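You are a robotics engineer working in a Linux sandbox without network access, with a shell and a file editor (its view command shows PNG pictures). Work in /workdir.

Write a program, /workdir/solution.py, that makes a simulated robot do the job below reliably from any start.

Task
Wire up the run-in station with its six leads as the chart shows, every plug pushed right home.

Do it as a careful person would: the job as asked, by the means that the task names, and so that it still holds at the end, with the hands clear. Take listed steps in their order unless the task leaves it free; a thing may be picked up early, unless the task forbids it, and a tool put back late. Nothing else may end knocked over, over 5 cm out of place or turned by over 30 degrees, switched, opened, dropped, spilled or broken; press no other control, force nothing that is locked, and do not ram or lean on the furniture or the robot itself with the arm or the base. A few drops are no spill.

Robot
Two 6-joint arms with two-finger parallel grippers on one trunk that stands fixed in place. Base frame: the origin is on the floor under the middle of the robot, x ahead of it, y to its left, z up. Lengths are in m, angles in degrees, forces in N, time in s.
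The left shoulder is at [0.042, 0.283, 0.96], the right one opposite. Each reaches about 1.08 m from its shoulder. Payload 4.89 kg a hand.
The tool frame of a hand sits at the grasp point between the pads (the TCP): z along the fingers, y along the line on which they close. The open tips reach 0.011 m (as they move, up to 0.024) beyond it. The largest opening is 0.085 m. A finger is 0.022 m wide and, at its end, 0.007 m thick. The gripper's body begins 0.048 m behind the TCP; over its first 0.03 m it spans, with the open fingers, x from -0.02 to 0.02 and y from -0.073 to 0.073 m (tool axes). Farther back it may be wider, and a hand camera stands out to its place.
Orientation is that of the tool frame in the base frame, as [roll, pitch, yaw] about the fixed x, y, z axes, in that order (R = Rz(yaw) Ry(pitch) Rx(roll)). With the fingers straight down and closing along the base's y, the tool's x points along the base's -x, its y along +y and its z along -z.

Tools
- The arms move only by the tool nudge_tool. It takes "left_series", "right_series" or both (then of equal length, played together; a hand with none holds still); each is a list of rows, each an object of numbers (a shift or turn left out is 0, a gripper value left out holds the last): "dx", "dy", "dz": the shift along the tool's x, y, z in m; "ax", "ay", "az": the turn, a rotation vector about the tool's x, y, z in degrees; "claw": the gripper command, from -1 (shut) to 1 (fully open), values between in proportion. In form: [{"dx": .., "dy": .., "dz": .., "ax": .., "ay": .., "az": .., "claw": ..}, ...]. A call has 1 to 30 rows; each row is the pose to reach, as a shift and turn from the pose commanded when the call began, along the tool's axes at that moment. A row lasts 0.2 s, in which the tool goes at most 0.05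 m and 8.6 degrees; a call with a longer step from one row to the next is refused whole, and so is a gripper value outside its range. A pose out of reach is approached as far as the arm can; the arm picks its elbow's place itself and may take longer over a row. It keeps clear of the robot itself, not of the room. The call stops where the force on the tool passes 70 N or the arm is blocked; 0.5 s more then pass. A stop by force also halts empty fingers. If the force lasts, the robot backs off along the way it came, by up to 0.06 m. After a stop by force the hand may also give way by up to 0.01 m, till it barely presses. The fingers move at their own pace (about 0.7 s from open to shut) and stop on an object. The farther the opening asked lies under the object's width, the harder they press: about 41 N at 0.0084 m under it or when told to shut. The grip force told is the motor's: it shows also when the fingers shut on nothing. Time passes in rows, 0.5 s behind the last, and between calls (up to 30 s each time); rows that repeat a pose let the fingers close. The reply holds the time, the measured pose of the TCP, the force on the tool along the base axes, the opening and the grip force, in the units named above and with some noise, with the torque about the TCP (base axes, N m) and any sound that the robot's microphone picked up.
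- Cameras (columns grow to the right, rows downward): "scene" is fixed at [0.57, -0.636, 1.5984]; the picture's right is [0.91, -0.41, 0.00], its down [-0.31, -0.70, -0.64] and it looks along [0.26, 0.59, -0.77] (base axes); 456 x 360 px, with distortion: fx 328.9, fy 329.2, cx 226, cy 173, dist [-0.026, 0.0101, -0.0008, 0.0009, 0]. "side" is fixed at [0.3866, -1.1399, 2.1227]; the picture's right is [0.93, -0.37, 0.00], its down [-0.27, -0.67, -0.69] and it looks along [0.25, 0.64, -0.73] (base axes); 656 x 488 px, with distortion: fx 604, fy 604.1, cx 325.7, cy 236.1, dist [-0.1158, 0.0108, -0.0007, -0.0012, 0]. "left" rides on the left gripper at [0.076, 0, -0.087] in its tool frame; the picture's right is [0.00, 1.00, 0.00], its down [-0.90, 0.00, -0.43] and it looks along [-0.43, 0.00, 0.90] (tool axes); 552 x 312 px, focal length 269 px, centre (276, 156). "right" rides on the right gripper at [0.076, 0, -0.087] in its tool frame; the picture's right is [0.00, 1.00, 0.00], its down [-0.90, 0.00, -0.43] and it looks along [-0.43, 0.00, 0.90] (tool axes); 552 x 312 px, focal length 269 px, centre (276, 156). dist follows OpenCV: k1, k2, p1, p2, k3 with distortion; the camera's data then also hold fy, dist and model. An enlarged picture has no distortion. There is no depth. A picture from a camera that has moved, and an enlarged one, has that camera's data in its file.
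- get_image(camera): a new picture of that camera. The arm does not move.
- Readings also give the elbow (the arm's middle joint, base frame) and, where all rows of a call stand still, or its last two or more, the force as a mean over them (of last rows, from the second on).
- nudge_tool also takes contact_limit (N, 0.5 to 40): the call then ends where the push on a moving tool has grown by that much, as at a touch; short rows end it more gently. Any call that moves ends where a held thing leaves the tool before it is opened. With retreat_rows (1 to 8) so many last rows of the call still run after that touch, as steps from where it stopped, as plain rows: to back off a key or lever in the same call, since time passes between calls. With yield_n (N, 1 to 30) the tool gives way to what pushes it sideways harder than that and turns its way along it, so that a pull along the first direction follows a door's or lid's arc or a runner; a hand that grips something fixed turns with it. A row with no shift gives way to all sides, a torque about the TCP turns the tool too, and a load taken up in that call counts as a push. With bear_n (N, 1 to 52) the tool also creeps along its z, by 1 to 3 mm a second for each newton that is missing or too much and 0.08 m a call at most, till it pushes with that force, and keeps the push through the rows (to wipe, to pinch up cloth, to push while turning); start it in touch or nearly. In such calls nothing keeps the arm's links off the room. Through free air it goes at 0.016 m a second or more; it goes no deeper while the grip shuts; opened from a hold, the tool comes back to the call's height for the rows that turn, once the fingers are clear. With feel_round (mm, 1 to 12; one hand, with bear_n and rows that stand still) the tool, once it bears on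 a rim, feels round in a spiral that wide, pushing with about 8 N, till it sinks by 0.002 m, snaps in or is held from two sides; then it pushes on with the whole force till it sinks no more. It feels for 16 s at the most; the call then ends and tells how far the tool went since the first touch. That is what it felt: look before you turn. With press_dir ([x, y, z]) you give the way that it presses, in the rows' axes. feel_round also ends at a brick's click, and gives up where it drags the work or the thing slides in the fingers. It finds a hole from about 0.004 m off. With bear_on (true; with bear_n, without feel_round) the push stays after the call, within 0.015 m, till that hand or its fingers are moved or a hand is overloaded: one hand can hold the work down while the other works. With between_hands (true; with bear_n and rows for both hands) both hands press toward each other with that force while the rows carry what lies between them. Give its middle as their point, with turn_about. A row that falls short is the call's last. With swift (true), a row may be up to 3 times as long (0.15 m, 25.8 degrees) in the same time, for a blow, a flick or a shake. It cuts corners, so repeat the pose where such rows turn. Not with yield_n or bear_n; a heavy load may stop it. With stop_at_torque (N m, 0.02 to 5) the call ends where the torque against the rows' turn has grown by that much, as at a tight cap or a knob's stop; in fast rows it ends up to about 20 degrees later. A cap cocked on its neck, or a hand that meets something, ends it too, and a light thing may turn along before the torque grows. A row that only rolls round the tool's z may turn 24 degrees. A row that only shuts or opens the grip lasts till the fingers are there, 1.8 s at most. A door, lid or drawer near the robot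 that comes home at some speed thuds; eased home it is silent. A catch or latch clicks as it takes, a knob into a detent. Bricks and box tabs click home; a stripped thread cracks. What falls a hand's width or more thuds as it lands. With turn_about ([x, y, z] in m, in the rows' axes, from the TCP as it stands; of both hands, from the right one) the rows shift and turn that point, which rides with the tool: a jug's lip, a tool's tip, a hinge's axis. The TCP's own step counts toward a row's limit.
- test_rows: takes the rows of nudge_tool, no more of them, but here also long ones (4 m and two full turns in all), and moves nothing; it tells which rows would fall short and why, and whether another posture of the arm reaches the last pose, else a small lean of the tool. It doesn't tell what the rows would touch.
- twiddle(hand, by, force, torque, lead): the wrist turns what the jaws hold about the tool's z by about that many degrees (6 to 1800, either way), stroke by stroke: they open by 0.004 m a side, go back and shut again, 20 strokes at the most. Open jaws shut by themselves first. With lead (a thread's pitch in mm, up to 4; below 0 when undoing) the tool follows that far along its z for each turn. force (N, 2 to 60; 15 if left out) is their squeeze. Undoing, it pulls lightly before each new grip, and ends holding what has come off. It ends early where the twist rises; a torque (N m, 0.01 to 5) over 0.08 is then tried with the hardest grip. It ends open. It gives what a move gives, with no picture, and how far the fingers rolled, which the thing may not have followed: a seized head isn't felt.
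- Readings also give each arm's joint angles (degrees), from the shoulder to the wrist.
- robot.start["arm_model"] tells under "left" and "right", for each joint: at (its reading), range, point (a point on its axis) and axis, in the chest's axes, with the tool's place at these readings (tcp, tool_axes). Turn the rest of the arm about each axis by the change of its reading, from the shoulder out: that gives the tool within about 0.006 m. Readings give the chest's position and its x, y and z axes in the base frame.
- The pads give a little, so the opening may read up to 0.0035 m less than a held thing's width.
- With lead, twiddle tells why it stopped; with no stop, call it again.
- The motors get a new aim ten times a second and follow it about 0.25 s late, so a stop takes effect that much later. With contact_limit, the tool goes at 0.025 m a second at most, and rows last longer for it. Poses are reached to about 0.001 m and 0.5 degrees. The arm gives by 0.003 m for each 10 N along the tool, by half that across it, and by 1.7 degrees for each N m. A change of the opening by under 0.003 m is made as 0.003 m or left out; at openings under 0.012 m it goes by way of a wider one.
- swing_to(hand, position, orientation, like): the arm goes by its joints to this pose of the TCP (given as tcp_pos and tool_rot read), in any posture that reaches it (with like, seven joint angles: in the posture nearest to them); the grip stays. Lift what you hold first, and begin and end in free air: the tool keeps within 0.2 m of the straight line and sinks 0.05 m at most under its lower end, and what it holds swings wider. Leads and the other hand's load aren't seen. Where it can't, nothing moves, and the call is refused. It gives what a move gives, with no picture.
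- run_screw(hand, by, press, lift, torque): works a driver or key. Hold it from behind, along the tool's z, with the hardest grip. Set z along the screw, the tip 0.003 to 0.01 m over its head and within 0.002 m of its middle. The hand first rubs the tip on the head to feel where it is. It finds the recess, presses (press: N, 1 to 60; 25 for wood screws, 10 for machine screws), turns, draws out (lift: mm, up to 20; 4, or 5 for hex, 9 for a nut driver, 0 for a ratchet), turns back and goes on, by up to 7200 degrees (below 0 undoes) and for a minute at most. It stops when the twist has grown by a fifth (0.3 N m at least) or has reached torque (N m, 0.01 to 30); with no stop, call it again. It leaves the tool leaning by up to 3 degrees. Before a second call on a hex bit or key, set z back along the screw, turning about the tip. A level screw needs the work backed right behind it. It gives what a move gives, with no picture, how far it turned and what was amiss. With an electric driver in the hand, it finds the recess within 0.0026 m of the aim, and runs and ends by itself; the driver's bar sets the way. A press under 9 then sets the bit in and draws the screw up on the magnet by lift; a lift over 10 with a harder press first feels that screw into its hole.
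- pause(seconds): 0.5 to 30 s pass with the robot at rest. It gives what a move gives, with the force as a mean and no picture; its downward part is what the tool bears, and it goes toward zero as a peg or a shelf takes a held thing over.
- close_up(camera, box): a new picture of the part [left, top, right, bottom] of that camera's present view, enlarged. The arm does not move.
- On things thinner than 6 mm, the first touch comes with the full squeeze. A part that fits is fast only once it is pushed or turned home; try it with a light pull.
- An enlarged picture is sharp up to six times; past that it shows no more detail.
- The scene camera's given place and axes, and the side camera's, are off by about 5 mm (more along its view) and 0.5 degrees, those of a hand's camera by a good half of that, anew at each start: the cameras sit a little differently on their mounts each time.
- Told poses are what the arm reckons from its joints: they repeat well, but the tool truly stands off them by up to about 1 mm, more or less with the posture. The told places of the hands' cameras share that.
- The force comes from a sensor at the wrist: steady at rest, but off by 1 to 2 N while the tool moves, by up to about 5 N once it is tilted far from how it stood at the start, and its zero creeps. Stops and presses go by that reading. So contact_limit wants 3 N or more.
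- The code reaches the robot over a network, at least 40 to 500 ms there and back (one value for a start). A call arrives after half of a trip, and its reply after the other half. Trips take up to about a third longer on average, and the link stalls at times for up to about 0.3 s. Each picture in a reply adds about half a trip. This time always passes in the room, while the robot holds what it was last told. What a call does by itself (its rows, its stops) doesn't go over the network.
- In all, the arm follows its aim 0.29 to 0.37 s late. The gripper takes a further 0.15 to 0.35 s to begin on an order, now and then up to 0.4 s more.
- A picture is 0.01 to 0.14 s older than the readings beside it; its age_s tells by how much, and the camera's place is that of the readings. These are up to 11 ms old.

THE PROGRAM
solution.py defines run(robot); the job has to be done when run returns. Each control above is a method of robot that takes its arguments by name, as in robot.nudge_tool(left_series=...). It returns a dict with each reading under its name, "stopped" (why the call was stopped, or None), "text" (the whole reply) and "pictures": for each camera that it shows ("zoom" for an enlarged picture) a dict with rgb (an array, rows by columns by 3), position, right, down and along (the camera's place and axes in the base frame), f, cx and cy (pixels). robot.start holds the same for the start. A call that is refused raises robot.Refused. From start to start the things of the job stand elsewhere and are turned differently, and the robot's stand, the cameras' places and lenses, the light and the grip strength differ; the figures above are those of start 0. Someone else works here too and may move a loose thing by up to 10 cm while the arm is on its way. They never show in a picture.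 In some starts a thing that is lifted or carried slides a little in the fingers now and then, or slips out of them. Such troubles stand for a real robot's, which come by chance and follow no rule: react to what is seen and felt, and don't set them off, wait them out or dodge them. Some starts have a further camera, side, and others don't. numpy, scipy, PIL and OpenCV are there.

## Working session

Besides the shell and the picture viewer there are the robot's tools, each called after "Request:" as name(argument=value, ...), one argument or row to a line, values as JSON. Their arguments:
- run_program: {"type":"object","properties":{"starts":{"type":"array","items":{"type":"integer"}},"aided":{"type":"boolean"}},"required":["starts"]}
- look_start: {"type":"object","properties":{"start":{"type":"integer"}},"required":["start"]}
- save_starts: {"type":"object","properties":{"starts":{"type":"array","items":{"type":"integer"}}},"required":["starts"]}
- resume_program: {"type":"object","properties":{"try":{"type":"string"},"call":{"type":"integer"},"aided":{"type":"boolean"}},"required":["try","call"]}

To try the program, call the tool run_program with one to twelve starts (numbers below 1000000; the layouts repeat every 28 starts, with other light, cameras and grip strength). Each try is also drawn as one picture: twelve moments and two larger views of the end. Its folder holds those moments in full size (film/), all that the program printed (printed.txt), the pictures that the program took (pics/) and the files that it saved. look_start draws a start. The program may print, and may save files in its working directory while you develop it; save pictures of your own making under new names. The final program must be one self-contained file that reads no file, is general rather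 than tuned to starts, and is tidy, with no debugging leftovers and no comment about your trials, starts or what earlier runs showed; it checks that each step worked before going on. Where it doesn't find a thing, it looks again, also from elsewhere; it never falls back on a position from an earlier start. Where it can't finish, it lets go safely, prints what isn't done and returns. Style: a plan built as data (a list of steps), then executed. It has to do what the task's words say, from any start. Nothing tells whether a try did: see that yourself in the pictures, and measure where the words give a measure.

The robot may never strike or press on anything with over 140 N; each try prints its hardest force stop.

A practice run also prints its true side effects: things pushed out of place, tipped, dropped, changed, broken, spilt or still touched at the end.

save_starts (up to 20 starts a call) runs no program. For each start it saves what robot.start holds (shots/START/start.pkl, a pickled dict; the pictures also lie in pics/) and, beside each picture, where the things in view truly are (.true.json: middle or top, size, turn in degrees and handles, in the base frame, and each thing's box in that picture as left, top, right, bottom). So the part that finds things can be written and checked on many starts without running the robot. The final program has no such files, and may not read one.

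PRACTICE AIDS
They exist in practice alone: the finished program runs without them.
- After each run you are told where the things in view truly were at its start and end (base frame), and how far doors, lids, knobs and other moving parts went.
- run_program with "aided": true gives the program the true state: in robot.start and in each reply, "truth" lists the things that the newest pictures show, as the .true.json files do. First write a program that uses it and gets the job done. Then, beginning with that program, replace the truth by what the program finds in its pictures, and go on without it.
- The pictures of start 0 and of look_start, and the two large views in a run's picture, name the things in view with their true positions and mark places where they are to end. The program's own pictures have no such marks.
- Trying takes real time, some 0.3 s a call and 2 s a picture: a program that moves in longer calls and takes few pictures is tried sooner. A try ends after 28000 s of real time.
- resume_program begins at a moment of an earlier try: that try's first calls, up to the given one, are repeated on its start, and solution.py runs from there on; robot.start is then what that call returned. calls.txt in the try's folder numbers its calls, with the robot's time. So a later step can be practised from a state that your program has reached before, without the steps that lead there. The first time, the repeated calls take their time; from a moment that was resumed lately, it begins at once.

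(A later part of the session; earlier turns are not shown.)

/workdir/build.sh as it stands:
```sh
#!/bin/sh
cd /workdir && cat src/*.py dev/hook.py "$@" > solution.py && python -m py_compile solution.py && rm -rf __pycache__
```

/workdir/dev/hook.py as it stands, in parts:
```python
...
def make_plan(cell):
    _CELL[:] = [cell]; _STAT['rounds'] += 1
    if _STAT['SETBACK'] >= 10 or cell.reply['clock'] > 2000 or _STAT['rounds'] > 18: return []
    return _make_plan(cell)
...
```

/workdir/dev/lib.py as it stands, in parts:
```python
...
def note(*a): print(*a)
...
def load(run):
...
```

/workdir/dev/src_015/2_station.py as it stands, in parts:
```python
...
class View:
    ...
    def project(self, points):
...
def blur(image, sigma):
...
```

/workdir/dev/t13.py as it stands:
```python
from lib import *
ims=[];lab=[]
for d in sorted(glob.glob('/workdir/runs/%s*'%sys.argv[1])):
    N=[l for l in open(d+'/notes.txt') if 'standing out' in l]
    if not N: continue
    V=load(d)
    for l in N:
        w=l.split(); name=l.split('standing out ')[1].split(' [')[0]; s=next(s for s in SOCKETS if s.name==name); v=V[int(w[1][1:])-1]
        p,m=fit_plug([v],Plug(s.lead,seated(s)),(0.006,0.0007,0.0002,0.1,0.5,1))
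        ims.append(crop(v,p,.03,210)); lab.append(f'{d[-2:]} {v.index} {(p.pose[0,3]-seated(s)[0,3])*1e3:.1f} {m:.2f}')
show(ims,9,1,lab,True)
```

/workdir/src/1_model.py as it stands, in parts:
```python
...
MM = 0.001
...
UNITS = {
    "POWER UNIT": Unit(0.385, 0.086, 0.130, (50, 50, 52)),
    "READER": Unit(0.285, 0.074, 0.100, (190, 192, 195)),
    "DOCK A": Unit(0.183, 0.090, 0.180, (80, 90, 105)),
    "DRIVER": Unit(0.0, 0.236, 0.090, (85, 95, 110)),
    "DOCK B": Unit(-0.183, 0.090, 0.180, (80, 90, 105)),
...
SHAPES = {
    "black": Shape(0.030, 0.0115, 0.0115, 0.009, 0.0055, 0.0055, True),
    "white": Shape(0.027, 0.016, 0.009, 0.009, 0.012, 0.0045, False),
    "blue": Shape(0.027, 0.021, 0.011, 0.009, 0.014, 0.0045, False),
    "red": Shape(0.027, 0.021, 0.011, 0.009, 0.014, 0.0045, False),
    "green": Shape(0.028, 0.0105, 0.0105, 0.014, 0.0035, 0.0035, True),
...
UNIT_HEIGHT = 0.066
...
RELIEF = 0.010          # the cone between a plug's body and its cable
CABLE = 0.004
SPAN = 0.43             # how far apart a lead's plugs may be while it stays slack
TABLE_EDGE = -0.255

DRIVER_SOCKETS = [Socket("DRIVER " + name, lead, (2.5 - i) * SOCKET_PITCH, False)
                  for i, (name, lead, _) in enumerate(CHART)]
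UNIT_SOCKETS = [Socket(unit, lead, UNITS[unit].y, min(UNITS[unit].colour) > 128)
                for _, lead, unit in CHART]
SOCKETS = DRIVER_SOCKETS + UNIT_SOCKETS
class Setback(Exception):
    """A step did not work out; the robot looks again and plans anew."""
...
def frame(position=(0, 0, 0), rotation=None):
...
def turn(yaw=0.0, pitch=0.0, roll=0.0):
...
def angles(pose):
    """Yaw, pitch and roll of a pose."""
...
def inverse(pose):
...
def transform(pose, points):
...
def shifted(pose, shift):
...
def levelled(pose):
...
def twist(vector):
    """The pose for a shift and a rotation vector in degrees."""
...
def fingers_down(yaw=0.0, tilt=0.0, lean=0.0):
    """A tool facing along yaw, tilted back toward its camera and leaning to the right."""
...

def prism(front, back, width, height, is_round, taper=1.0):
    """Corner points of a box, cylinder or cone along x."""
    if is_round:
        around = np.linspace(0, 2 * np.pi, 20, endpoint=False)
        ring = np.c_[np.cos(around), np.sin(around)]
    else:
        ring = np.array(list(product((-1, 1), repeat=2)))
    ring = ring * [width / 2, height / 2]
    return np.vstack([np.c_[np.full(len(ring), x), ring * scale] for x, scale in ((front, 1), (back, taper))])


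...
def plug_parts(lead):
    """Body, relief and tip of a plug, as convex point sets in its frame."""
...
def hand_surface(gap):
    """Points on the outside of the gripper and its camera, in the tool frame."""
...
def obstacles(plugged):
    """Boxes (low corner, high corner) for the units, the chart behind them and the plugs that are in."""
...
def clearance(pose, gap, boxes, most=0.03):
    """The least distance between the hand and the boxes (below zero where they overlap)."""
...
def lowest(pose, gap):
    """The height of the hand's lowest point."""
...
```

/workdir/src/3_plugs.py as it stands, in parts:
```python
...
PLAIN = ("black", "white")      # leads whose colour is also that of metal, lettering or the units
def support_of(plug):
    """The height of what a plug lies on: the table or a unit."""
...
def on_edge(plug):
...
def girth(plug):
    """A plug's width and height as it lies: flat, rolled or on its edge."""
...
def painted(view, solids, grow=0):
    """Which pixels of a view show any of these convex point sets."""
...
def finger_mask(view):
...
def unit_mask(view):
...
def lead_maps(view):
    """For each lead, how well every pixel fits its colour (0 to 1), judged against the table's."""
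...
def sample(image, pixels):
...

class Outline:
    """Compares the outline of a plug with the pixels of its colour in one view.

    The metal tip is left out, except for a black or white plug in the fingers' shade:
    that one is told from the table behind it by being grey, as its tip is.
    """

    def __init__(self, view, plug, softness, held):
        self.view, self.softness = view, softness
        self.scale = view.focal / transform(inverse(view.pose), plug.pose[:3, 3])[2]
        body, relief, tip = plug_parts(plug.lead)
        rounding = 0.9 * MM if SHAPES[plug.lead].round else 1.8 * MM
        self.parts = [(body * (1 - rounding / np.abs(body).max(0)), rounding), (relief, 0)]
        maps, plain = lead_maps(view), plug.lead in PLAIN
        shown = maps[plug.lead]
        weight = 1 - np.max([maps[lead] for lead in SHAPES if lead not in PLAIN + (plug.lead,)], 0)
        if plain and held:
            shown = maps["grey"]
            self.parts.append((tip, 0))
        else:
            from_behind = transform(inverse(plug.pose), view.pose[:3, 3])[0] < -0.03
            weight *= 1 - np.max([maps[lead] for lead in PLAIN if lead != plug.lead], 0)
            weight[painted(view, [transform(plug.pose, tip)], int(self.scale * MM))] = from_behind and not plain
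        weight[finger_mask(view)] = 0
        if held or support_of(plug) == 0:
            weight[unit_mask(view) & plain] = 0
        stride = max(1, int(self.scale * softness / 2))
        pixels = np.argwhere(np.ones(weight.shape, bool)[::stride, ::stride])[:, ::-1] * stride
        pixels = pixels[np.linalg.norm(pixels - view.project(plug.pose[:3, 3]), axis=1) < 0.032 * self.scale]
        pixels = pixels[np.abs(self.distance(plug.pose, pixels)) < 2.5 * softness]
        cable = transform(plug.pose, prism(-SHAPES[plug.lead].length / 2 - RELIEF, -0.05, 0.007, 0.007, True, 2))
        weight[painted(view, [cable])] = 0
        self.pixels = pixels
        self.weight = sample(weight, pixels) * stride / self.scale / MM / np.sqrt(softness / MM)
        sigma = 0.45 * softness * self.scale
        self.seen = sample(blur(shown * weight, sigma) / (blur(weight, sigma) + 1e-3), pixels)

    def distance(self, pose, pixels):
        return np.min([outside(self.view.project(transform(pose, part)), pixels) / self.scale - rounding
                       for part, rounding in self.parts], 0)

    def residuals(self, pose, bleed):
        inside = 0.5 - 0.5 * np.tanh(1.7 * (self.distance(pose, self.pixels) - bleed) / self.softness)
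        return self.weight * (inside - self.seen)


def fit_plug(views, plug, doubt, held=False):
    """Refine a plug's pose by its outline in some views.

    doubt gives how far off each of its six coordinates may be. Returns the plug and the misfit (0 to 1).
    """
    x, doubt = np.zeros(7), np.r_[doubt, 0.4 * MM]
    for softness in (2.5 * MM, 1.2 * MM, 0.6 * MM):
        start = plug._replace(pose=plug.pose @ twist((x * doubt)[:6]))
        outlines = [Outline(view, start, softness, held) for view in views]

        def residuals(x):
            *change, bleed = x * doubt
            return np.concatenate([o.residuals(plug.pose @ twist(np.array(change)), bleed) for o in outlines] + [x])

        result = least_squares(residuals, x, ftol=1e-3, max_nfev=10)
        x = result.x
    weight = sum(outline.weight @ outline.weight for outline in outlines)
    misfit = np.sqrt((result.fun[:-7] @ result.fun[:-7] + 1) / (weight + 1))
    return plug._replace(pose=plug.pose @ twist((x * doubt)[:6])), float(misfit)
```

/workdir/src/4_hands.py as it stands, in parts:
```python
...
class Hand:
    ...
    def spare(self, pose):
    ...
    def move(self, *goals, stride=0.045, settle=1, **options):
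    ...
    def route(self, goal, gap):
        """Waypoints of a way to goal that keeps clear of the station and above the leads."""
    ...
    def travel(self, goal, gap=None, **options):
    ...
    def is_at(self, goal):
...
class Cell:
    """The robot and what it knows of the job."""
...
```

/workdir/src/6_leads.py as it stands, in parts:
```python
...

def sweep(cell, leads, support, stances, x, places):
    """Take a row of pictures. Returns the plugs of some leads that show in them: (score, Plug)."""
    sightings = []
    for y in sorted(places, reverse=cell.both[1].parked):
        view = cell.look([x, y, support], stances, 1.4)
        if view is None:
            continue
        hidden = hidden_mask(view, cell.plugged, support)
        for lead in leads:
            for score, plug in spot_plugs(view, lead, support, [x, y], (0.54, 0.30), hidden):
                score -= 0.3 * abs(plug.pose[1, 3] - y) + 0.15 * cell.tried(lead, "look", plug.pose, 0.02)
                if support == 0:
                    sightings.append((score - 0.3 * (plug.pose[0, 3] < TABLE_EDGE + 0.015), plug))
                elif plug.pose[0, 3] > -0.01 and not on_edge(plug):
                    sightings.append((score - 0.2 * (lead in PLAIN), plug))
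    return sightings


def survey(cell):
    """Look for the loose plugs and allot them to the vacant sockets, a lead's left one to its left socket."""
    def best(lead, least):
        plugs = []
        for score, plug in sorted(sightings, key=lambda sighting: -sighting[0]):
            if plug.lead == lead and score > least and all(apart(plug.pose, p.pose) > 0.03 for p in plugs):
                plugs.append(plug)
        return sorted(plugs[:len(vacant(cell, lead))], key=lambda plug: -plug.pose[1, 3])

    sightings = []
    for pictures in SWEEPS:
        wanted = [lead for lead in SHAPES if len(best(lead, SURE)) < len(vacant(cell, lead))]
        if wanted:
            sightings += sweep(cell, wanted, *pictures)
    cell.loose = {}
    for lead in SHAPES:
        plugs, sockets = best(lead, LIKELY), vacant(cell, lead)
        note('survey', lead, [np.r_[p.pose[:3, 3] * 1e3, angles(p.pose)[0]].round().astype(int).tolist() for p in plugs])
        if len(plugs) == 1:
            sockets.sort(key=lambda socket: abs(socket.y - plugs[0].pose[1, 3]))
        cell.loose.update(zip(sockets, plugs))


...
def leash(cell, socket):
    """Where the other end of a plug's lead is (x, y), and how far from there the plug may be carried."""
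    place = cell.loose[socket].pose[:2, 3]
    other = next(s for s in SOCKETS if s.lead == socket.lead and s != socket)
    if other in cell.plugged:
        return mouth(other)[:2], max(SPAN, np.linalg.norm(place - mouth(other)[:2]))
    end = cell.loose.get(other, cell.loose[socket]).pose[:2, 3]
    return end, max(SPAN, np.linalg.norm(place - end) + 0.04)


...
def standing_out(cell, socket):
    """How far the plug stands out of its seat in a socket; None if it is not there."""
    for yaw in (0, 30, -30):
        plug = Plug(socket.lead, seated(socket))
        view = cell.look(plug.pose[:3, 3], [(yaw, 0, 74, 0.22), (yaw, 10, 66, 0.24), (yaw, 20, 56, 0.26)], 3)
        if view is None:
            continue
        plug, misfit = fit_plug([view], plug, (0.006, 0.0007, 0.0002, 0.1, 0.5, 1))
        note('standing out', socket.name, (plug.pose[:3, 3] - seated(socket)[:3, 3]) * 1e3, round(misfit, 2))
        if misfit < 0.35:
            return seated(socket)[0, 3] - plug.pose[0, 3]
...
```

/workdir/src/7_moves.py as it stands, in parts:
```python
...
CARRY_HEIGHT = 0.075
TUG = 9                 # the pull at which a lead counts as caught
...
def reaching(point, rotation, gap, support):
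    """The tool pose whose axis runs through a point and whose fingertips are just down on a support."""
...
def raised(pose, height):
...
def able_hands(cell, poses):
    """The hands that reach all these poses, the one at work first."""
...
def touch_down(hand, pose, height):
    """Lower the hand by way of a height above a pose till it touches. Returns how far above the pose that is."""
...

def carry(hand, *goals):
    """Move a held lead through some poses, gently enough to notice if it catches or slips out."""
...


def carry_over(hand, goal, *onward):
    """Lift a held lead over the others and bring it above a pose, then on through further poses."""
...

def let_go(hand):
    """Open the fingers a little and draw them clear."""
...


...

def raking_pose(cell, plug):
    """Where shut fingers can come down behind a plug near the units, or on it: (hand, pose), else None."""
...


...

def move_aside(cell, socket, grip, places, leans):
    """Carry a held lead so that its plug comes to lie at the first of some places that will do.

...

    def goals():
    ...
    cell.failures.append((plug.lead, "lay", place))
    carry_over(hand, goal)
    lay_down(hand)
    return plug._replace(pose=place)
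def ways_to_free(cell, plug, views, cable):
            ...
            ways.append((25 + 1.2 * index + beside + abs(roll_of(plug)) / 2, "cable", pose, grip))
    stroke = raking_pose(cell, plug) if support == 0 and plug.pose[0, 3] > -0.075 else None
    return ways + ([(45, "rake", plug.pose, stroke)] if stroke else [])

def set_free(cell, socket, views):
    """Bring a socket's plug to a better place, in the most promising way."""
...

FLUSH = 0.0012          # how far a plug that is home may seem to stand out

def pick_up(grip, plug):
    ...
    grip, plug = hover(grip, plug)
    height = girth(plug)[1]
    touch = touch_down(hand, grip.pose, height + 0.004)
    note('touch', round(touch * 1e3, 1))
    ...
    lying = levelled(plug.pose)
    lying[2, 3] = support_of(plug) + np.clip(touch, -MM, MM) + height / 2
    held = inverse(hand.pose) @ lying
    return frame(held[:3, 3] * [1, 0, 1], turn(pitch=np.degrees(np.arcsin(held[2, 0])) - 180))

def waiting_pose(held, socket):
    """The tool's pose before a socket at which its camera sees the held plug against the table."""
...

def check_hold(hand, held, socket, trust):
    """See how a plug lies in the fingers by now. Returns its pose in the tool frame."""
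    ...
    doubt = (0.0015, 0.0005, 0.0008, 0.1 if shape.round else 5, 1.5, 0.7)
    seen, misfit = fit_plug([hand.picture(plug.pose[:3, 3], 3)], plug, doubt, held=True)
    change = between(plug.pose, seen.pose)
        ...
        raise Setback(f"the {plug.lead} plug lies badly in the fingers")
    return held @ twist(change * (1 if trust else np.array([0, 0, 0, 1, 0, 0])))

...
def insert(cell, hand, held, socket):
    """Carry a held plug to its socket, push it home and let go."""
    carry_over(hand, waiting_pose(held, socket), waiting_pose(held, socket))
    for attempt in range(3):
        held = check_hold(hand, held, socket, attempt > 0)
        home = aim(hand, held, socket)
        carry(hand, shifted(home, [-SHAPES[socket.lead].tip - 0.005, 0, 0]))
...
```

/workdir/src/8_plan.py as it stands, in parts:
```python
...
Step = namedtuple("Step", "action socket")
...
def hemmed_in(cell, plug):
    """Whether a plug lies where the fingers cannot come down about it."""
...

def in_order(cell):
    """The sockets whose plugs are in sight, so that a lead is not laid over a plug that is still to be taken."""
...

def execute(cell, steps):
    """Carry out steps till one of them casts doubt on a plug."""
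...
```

View /workdir/view/m.png

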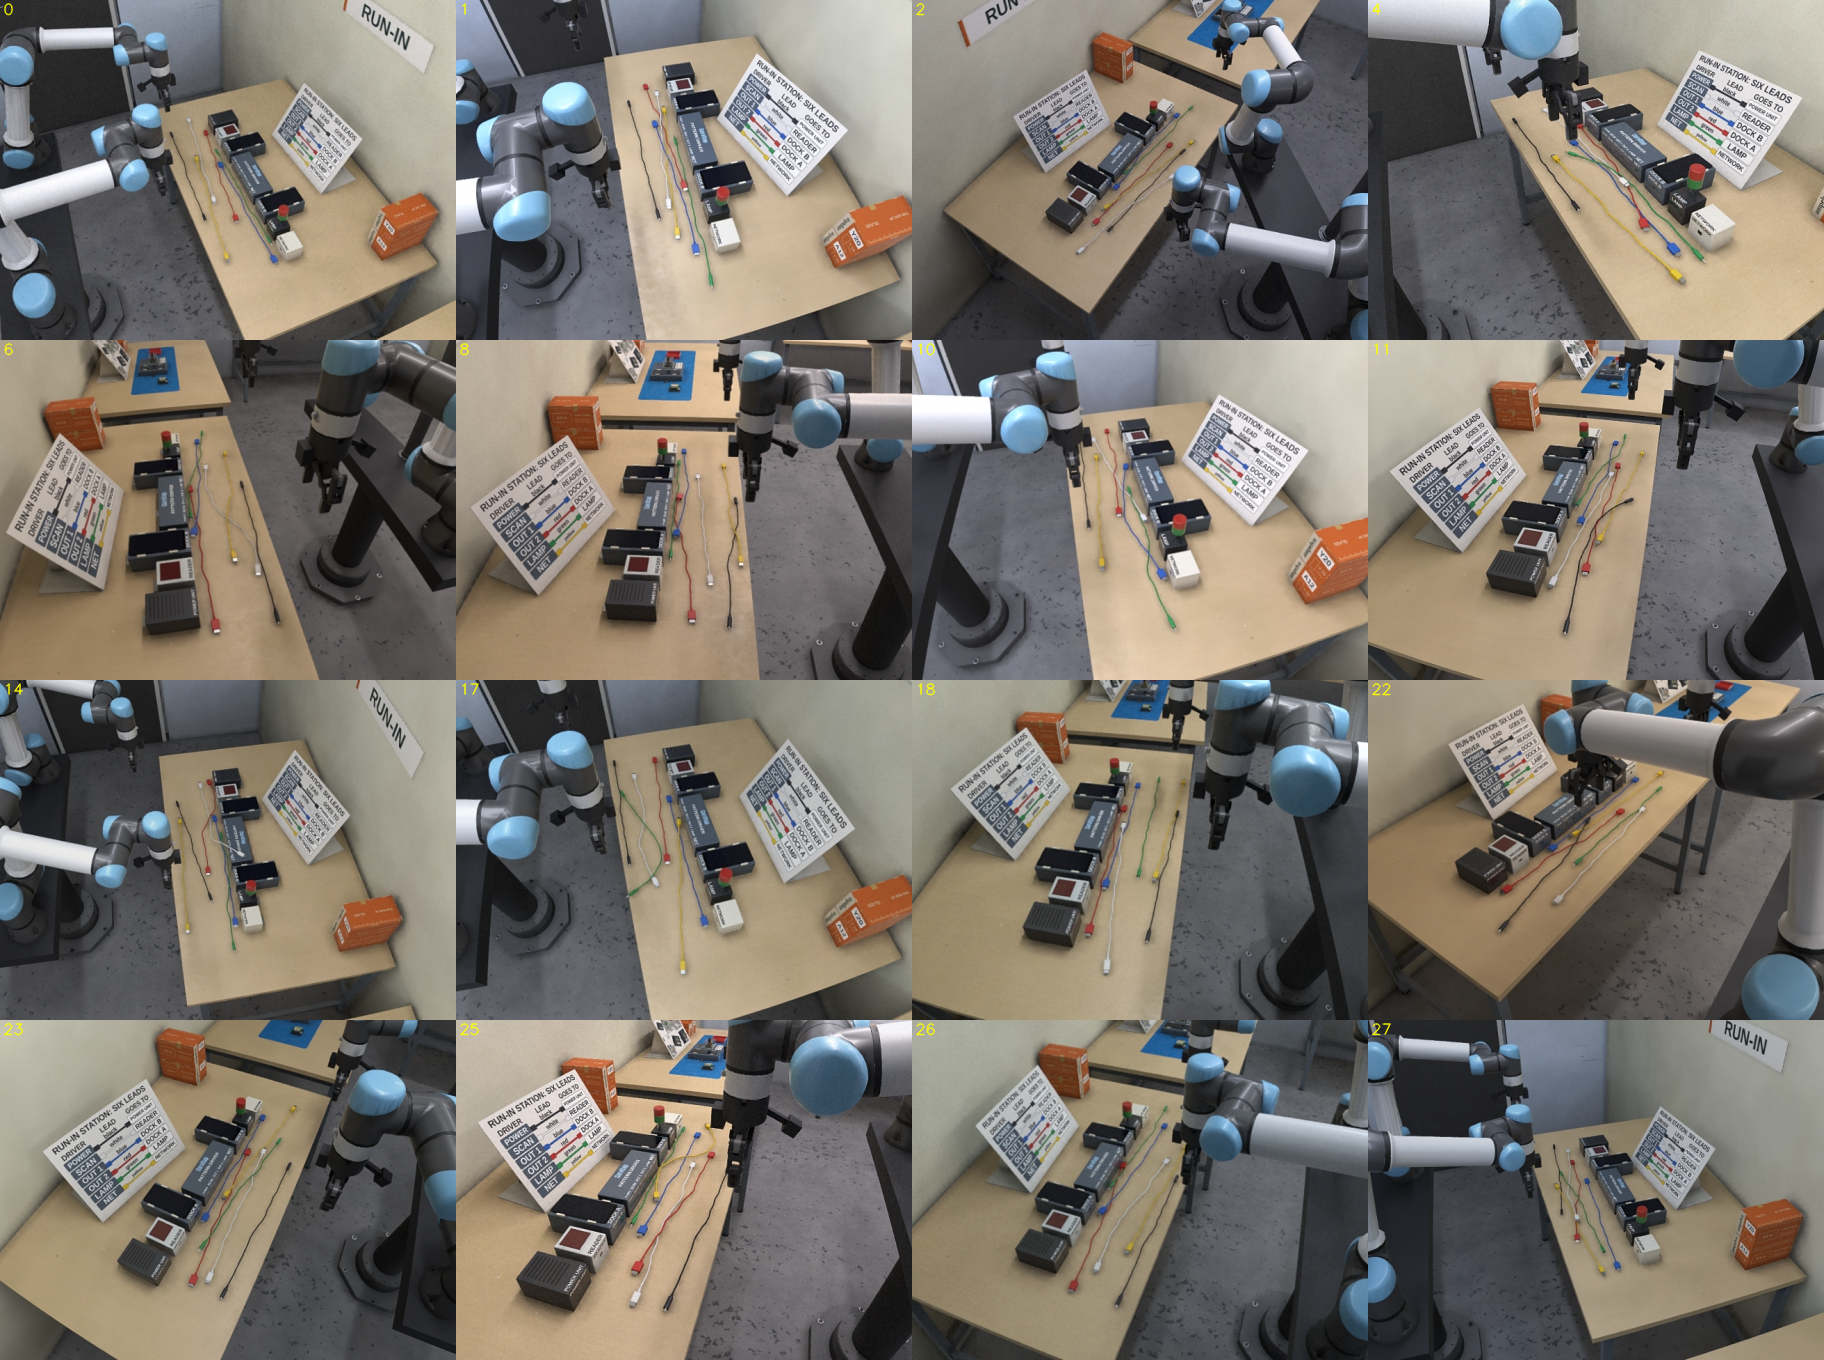

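```bash
cd /workdir && cat > /tmp/ed.py <<'E'
def sub(path, old, new):
    p='/workdir/src/'+path; s=open(p).read()
    assert s.count(old)==1, (path, s.count(old), old[:60])
    open(p,'w').write(s.replace(old,new))
def block(path, start, end, new):
    p='/workdir/src/'+path; s=open(p).read()
    a=s.index(start); b=s.index(end,a+1) if end else len(s)
    open(p,'w').write(s[:a]+new+s[b:])
E
cp /tmp/ed.py dev/ed.py; cd dev && python - <<'E'
from ed import *
# --- model
sub('1_model.py','SPAN = 0.43             # how far apart a lead\'s plugs may be while it stays slack\n',
'LEAD_LENGTH = 0.53      # from the middle of one plug to that of the other\nSPAN = 0.43             # how far apart a lead\'s plugs may be while it stays slack\n')
sub('1_model.py','''def prism(''','''def partner(socket):
    """The socket at the other end of the same lead."""
    return next(other for other in SOCKETS if other.lead == socket.lead and other != socket)


def outward(socket):
    """The way along y (1 or -1) in which a socket's lead runs from the driver to its unit."""
    return np.sign(partner(socket).y - socket.y) * (1 if socket in DRIVER_SOCKETS else -1)


def prism(''')
# --- outline
block('3_plugs.py','class Outline:','    def distance(self','''class Outline:
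    """Compares the outline of a plug that is "loose", "held" or "seated" with the pixels of its colour in one view.

    The metal tip is left out, except for a black or white plug in the fingers' shade:
    that one is told from the table behind it by being grey, as its tip is.
    A seated plug's front is left out too, since the unit mirrors it.
    """

    def __init__(self, view, plug, softness, state):
        self.view, self.softness = view, softness
        self.scale = view.focal / transform(inverse(view.pose), plug.pose[:3, 3])[2]
        shape, (body, relief, tip) = SHAPES[plug.lead], plug_parts(plug.lead)
        rounding = 0.9 * MM if shape.round else 1.8 * MM
        self.parts = [(body * (1 - rounding / np.abs(body).max(0)), rounding), (relief, 0)]
        maps, plain = lead_maps(view), plug.lead in PLAIN
        shown = maps[plug.lead]
        weight = 1 - np.max([maps[lead] for lead in SHAPES if lead not in PLAIN + (plug.lead,)], 0)
        if plain and state == "held":
            shown = maps["grey"]
            self.parts.append((tip, 0))
        else:
            from_behind = transform(inverse(plug.pose), view.pose[:3, 3])[0] < -0.03
            weight *= 1 - np.max([maps[lead] for lead in PLAIN if lead != plug.lead], 0)
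            weight[painted(view, [transform(plug.pose, tip)], int(self.scale * MM))] = from_behind and not plain
        unseen = finger_mask(view)
        if state == "seated":
            front = prism(0.04, shape.length / 2 - 0.006, shape.width + 0.012, shape.height, False)
            unseen |= painted(view, [transform(plug.pose, front)])
        elif plain and (state == "held" or support_of(plug) == 0):
            unseen |= unit_mask(view)
        weight[unseen] = 0
        inner = painted(view, [transform(plug.pose, body)]) & ~unseen
        self.cover = shown[inner].mean() if inner.any() else 0.0
        stride = max(1, int(self.scale * softness / 2))
        pixels = np.argwhere(np.ones(weight.shape, bool)[::stride, ::stride])[:, ::-1] * stride
        pixels = pixels[np.linalg.norm(pixels - view.project(plug.pose[:3, 3]), axis=1) < 0.032 * self.scale]
        pixels = pixels[np.abs(self.distance(plug.pose, pixels)) < 2.5 * softness]
        cable = transform(plug.pose, prism(-shape.length / 2 - RELIEF, -0.05, 0.007, 0.007, True, 2))
        weight[painted(view, [cable])] = 0
        self.pixels = pixels
        self.weight = sample(weight, pixels) * stride / self.scale / MM / np.sqrt(softness / MM)
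        sigma = 0.45 * softness * self.scale
        self.seen = sample(blur(shown * weight, sigma) / (blur(weight, sigma) + 1e-3), pixels)

''')
sub('3_plugs.py','def fit_plug(views, plug, doubt, held=False):','def fit_plug(views, plug, doubt, state="loose"):')
sub('3_plugs.py','Outline(view, start, softness, held)','Outline(view, start, softness, state)')
sub('3_plugs.py','''    return plug._replace(pose=plug.pose @ twist((x * doubt)[:6])), float(misfit)''',
'''    shows = max(outline.cover for outline in outlines) > 0.3
    return plug._replace(pose=plug.pose @ twist((x * doubt)[:6])), float(misfit) if shows else 1.0''')
# --- leads
sub('6_leads.py','''                elif plug.pose[0, 3] > -0.01 and not on_edge(plug):''','''                elif is_over_unit(plug) and not on_edge(plug):''')
sub('6_leads.py','''def sweep(''','''def is_over_unit(plug):
    x, y = plug.pose[:2, 3]
    return any(-0.01 < x < min(unit.depth + 0.01, 0.14) and abs(y - unit.y) < unit.width / 2 + 0.012
               for unit in UNITS.values())


def leftness(plug):
    """Grows as a plug lies farther left, and as it points that way."""
    return plug.pose[1, 3] + 0.25 * plug.pose[1, 0]


def sweep(''')
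sub('6_leads.py','key=lambda plug: -plug.pose[1, 3])\n\n    sightings','key=leftness, reverse=True)\n\n    sightings')
sub('6_leads.py','abs(socket.y - plugs[0].pose[1, 3])','abs(socket.y - leftness(plugs[0]))')
sub('6_leads.py','''        if view is None:
            raise Setback(f"the {plug.lead} plug is out of sight")
        views = views[-1:]''','''        if view is None:
            cell.failures.append((plug.lead, "look", plug.pose))
            raise Setback(f"the {plug.lead} plug is out of sight")
        views = views[-1:]''')
sub('6_leads.py','''    other = next(s for s in SOCKETS if s.lead == socket.lead and s != socket)
''','''    other = partner(socket)
''')
sub('6_leads.py','(0.006, 0.0007, 0.0002, 0.1, 0.5, 1))','(0.006, 0.0007, 0.0002, 0.1, 0.5, 1), "seated")')
# --- moves
block('7_moves.py','def raking_pose(','def move_aside(','''def raking_pose(cell, place, half_width):
    """Where shut fingers can come down behind a part of a lead near the units, or else on it: (hand, pose)."""
    boxes = obstacles(cell.plugged)
    for tilt, lean, back in product((8, 20, 35, 50), (0, -15, 15, -30, 30), (0, 3 * MM, 6 * MM)):
        pose = reaching([0, place[1], 0], fingers_down(0, tilt, lean), 0, 0)
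        x, _, z = transform(pose, hand_surface(0.0)).T
        heel, front = x[z < MM].min(), x[z < UNIT_HEIGHT + 0.004].max()
        pose = shifted(pose, [min(place[0] + half_width + 0.003 - heel, -0.002 - front) - back, 0, 0])
        way = [pose, raised(pose, 0.012), shifted(pose, [-0.03, 0, 0]), shifted(pose, [-0.06, 0, 0])]
        hands = able_hands(cell, way + [shifted(pose, [-0.04, 0, 0.09])])
        if hands and all(clearance(p, 0, boxes, 0.005) > 0.0015 for p in way):
            return hands[0], pose
    return None


def rake(plug, hand, pose):
    """Draw a plug away from the units with the shut fingers. Returns where it should lie then."""
    top = plug.pose[2, 3] + girth(plug)[1] / 2
    above = raised(pose, top + 0.010)
    hand.travel(shifted(above, [-0.04, 0, 0.06]), gap=0, settle=0)
    blocked = hand.move(shifted(above, [-0.02, 0, 0]), above, stride=0.015, contact_limit=8)
    touch = top + 0.010 if blocked else touch_down(hand, pose, top + 0.006)
    note('rake', plug.lead, round(touch * 1e3, 1), pose[:3, 3] * 1e3)
    if touch > top + 0.006:
        hand.move(shifted(above, [-0.04, 0, 0.01]), stride=0.015)
        raise Setback("something is in the fingers' way")
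    stroke = max(0.075 + plug.pose[0, 3], 0.02)
    start = raised(hand.pose, -1.5 * MM if touch > 1.5 * MM else MM)
    hand.move(start, shifted(start, [-stroke - 0.005, 0, 0]), stride=0.005, contact_limit=20)
    hand.move(raised(hand.pose, 0.02), shifted(hand.pose, [-0.02, 0, 0.08]), stride=0.02, settle=0)
    return plug._replace(pose=shifted(plug.pose, [-stroke, 0, 0]))


''')
block('7_moves.py','    stroke = raking_pose(cell, plug) if','def set_free(','''    if support == 0 and plug.pose[0, 3] > -0.075:
        shape = SHAPES[plug.lead]
        neck = levelled(plug.pose) @ frame([-shape.length / 2 - 2 * RELIEF, 0, 0])
        far = transform(plug.pose, np.vstack(plug_parts(plug.lead)))[:, 0].max()
        would_roll = shape.round and far > -0.027
        for cost, pose, half_width in ((100 if would_roll else 45, plug.pose, far - plug.pose[0, 3]), (50, neck, CABLE)):
            stroke = raking_pose(cell, pose[:3, 3], half_width)
            ways += [(cost, "rake", pose, stroke)] if stroke else []
    return ways


''')
sub('7_moves.py','''    height = girth(plug)[1]
    touch = touch_down(hand, grip.pose, height + 0.004)''','''    touch = touch_down(hand, grip.pose, girth(plug)[1] + 0.004)''')
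sub('7_moves.py','''    lying[2, 3] = support_of(plug) + np.clip(touch, -MM, MM) + height / 2
''','''    lying[2, 3] = max(support_of(plug) + shape.height / 2, lying[2, 3] - 2 * MM) + np.clip(touch, -MM, MM)
''')
sub('7_moves.py','''def waiting_pose(''','''def haul(hand, held, socket):
    """Draw a lead outward by its held plug, till its other end lies before the driver.

    Then it has no need to hook round the leads that run to the other side.
    """
    side, (x, y) = outward(socket), (hand.pose @ held)[:2, 3]
    for far, lane, tilt in product(np.arange(side * partner(socket).y + LEAD_LENGTH - 0.01, side * y + 0.02, -0.02),
                                   (np.clip(x, -0.19, -0.11), -0.19), (0, 15, 30)):
        goal = frame([lane, side * far, 0], turn(side * 90, -tilt)) @ inverse(held)
        goal = raised(goal, CARRY_HEIGHT - lowest(goal, hand.gap))
        if hand.spare(goal) > 0.01:
            note('haul', socket.name, round(y * 1e3), round(side * far * 1e3), round(lane * 1e3), tilt)
            carry(hand, *hand.route(goal, 0.03), all_the_way=False)
            return


def waiting_pose(''')
block('7_moves.py','def carry(hand','def let_go(','''def carry(hand, *goals, all_the_way=True):
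    """Move a held lead through some poses, gently enough to notice if it catches or slips out."""
    gap = hand.gap
    stopped = hand.move(*goals, stride=0.03, contact_limit=TUG)
    if hand.gap < 0.6 * gap:
        raise Setback("the lead slipped out of the fingers")
    if all_the_way and (stopped or not hand.is_at(goals[-1])):
        raise Setback("the lead could not be carried all the way")


def lift(hand):
    """Lift a held lead over the others. Returns the fingertips' height."""
    height = max(CARRY_HEIGHT, lowest(hand.pose, hand.gap) + 0.02)
    carry(hand, raised(hand.pose, height - lowest(hand.pose, hand.gap)))
    return height


def carry_to(hand, goal, height, *onward):
    """Carry a lifted lead to a height above a pose, then on through further poses."""
    carry(hand, *hand.route(raised(goal, height - lowest(goal, hand.gap)), 0.03), *onward)


''')
sub('7_moves.py','    carry_over(hand, goal)\n','    carry_to(hand, goal, lift(hand))\n')
sub('7_moves.py','''    carry_over(hand, waiting_pose(held, socket), waiting_pose(held, socket))
    for attempt in range(3):
        held = check_hold(hand, held, socket, attempt > 0)
''','''    height = lift(hand)
    if socket in UNIT_SOCKETS and partner(socket) not in cell.plugged:
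        haul(hand, held, socket)
    carry_to(hand, waiting_pose(held, socket), height, waiting_pose(held, socket))
    for _ in range(3):
        held = check_hold(hand, held, socket)
''')
sub('7_moves.py','def check_hold(hand, held, socket, trust):','def check_hold(hand, held, socket):')
sub('7_moves.py','plug, doubt, held=True)','plug, doubt, "held")')
sub('7_moves.py','''    return held @ twist(change * (1 if trust else np.array([0, 0, 0, 1, 0, 0])))''',
'''    slid = np.linalg.norm(change[:3]) > 0.0025 or abs(change[4]) > 3
    return held @ twist(change * (1 if slid else np.array([0, 0, 0, 1, 0, 0])))''')
# --- plan
block('8_plan.py','def in_order(','def execute(','''def in_order(cell, sockets):
    """Sockets in such an order that a lead is not laid over a plug that is still to be taken."""
    left, order = list(sockets), []

    def cost(socket):
        buried = sum(outward(socket) * (cell.loose[other].pose[1, 3] - socket.y) > -0.03
                     for other in left if other != socket)
        return buried - 0.2 * outward(socket) - 0.5 * abs(socket.y) + 1.5 * cell.tries[socket, connect]

    while left:
        order.append(min(left, key=cost))
        left.remove(order[-1])
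    return order


def make_plan(cell):
    """List the steps that are due. Checks come first, and the units' sockets before the driver's."""
    if cell.doubtful:
        return [Step(check, socket) for socket in sorted(cell.doubtful, key=lambda socket: socket.y)]
    survey(cell)
    due = [socket for socket in cell.loose if socket in UNIT_SOCKETS and cell.tries[socket, connect] < 3]
    due = due or list(cell.loose)
    hemmed = [socket for socket, plug in cell.loose.items()
              if (socket in due or support_of(plug) > 0) and hemmed_in(cell, plug) and cell.tries[socket, draw_out] < 3]
    if hemmed:
        return [Step(draw_out, socket) for socket in sorted(hemmed, key=lambda s: cell.loose[s].pose[0, 3])]
    return [Step(connect, socket) for socket in in_order(cell, due)]


''')
E
sed -i 's/p,m=fit_plug(\[v\],Plug(s.lead,seated(s)),(0.006,0.0007,0.0002,0.1,0.5,1))/p,m=fit_plug([v],Plug(s.lead,seated(s)),(0.006,0.0007,0.0002,0.1,0.5,1),"seated"); print(name,round((p.pose[0,3]-seated(s)[0,3])*1e3,1),round(m,2),end=" | ")/' t13.py; python t13.py 016; echo; cat > t14.py <<'E'
from lib import *
class R: start={}
for run in ['016_start56','016_start58','016_start63']:
    V=load(run); cell=Cell(R); cell.located=True
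    for h in cell.both:
        S=[v.station for v in V if v.side==h.side and 'calibrate' not in v.tag and 'locate' not in v.tag]
        if S: h.station=S[-1]; cell.hands.append(h)
    print(run,[h.side for h in cell.hands])
    for y in (-.45,-.3,0,.26,.4):
        for x in (-.012,-.04):
            t=time.time(); r=raking_pose(cell,[x,y,0],.004); print(y,x,r and (r[0].side[0],round(r[1][0,3]*1e3,1),angles(r[1]@inverse(frame(rotation=fingers_down()))).round()[1:].tolist()),end=' | ')
    print()
print([(s.name,outward(s)) for s in SOCKETS])
E
python t14.py
```

```text
DRIVER OUT 1 23.3 1.0 | DRIVER NET -6.8 0.11 | DRIVER NET 0.3 0.11 | DRIVER OUT 1 -4.7 0.11 | DRIVER OUT 1 -0.1 0.11 | NETWORK -0.4 0.1 | LAMP 0.7 0.07 | DOCK B 0.1 0.1 | DRIVER NET -0.3 0.1 | DRIVER LAMP 0.6 0.06 | DRIVER OUT 2 -0.9 0.11 | DRIVER OUT 1 -0.1 0.09 | DRIVER SCAN -0.6 0.09 | DRIVER POWER 1.1 0.09 | DOCK A -0.6 0.09 | READER -0.5 0.12 | POWER UNIT 1.2 0.08 | LAMP -4.0 0.07 | LAMP -3.8 0.07 | LAMP -0.4 0.07 | NETWORK 0.1 0.1 | LAMP -0.3 0.07 | DOCK B 0.3 0.09 | DRIVER NET 0.1 0.1 | DRIVER LAMP 0.7 0.07 | DRIVER OUT 2 -1.5 0.11 | DRIVER OUT 1 0.4 0.1 | DRIVER SCAN -0.5 0.09 | DRIVER POWER 1.2 0.11 | DOCK A -0.1 0.09 | READER -0.1 0.12 | POWER UNIT 0.9 0.09 | 
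016_start56 ['left', 'right']
-0.45 -0.012 ('r', np.float64(-16.8), [-8.0, 0.0]) | -0.45 -0.04 ('r', np.float64(-25.4), [-8.0, 0.0]) | -0.3 -0.012 ('r', np.float64(-16.8), [-8.0, 15.0]) | -0.3 -0.04 ('r', np.float64(-31.4), [-8.0, 0.0]) | 0 -0.012 ('l', np.float64(-16.8), [-8.0, 0.0]) | 0 -0.04 ('l', np.float64(-25.4), [-8.0, 0.0]) | 0.26 -0.012 ('l', np.float64(-16.8), [-8.0, 0.0]) | 0.26 -0.04 ('l', np.float64(-25.4), [-8.0, 0.0]) | 0.4 -0.012 ('l', np.float64(-16.8), [-8.0, 0.0]) | 0.4 -0.04 ('l', np.float64(-25.4), [-8.0, 0.0]) | 
016_start58 ['right']
-0.45 -0.012 ('r', np.float64(-16.8), [-8.0, 0.0]) | -0.45 -0.04 ('r', np.float64(-25.4), [-8.0, 0.0]) | -0.3 -0.012 ('r', np.float64(-16.8), [-8.0, 15.0]) | -0.3 -0.04 ('r', np.float64(-31.4), [-8.0, 0.0]) | 0 -0.012 ('r', np.float64(-16.8), [-8.0, 0.0]) | 0 -0.04 ('r', np.float64(-25.4), [-8.0, 0.0]) | 0.26 -0.012 ('r', np.float64(-16.8), [-8.0, 0.0]) | 0.26 -0.04 ('r', np.float64(-25.4), [-8.0, 0.0]) | 0.4 -0.012 ('r', np.float64(-16.8), [-8.0, 0.0]) | 0.4 -0.04 ('r', np.float64(-25.4), [-8.0, 0.0]) | 
016_start63 ['left', 'right']
-0.45 -0.012 ('r', np.float64(-16.8), [-8.0, 0.0]) | -0.45 -0.04 ('r', np.float64(-25.4), [-8.0, 0.0]) | -0.3 -0.012 ('r', np.float64(-16.8), [-8.0, 15.0]) | -0.3 -0.04 ('r', np.float64(-31.4), [-8.0, 0.0]) | 0 -0.012 ('l', np.float64(-16.8), [-8.0, 0.0]) | 0 -0.04 ('l', np.float64(-25.4), [-8.0, 0.0]) | 0.26 -0.012 ('l', np.float64(-16.8), [-8.0, 0.0]) | 0.26 -0.04 ('l', np.float64(-25.4), [-8.0, 0.0]) | 0.4 -0.012 ('l', np.float64(-16.8), [-8.0, 0.0]) | 0.4 -0.04 ('l', np.float64(-25.4), [-8.0, 0.0]) | 
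[('DRIVER POWER', np.float64(1.0)), ('DRIVER SCAN', np.float64(1.0)), ('DRIVER OUT 1', np.float64(-1.0)), ('DRIVER OUT 2', np.float64(1.0)), ('DRIVER LAMP', np.float64(-1.0)), ('DRIVER NET', np.float64(-1.0)), ('POWER UNIT', np.float64(1.0)), ('READER', np.float64(1.0)), ('DOCK B', np.float64(-1.0)), ('DOCK A', np.float64(1.0)), ('LAMP', np.float64(-1.0)), ('NETWORK', np.float64(-1.0))]
```

```bash
cd /workdir && sed -i 's/^FLUSH = 0.0012 /FLUSH = 0.002  /' src/7_moves.py && sed -i "s/cell.reply\['clock'\] > 2000 or _STAT\['rounds'\] > 18/cell.reply['clock'] > 2600 or _STAT['rounds'] > 20/" dev/hook.py && rm -rf runs/00* runs/010* runs/011* runs/012* && ./build.sh && df -h . | tail -1
```

```text
/dev/vda        252G  2.9G   79G   4% /
```

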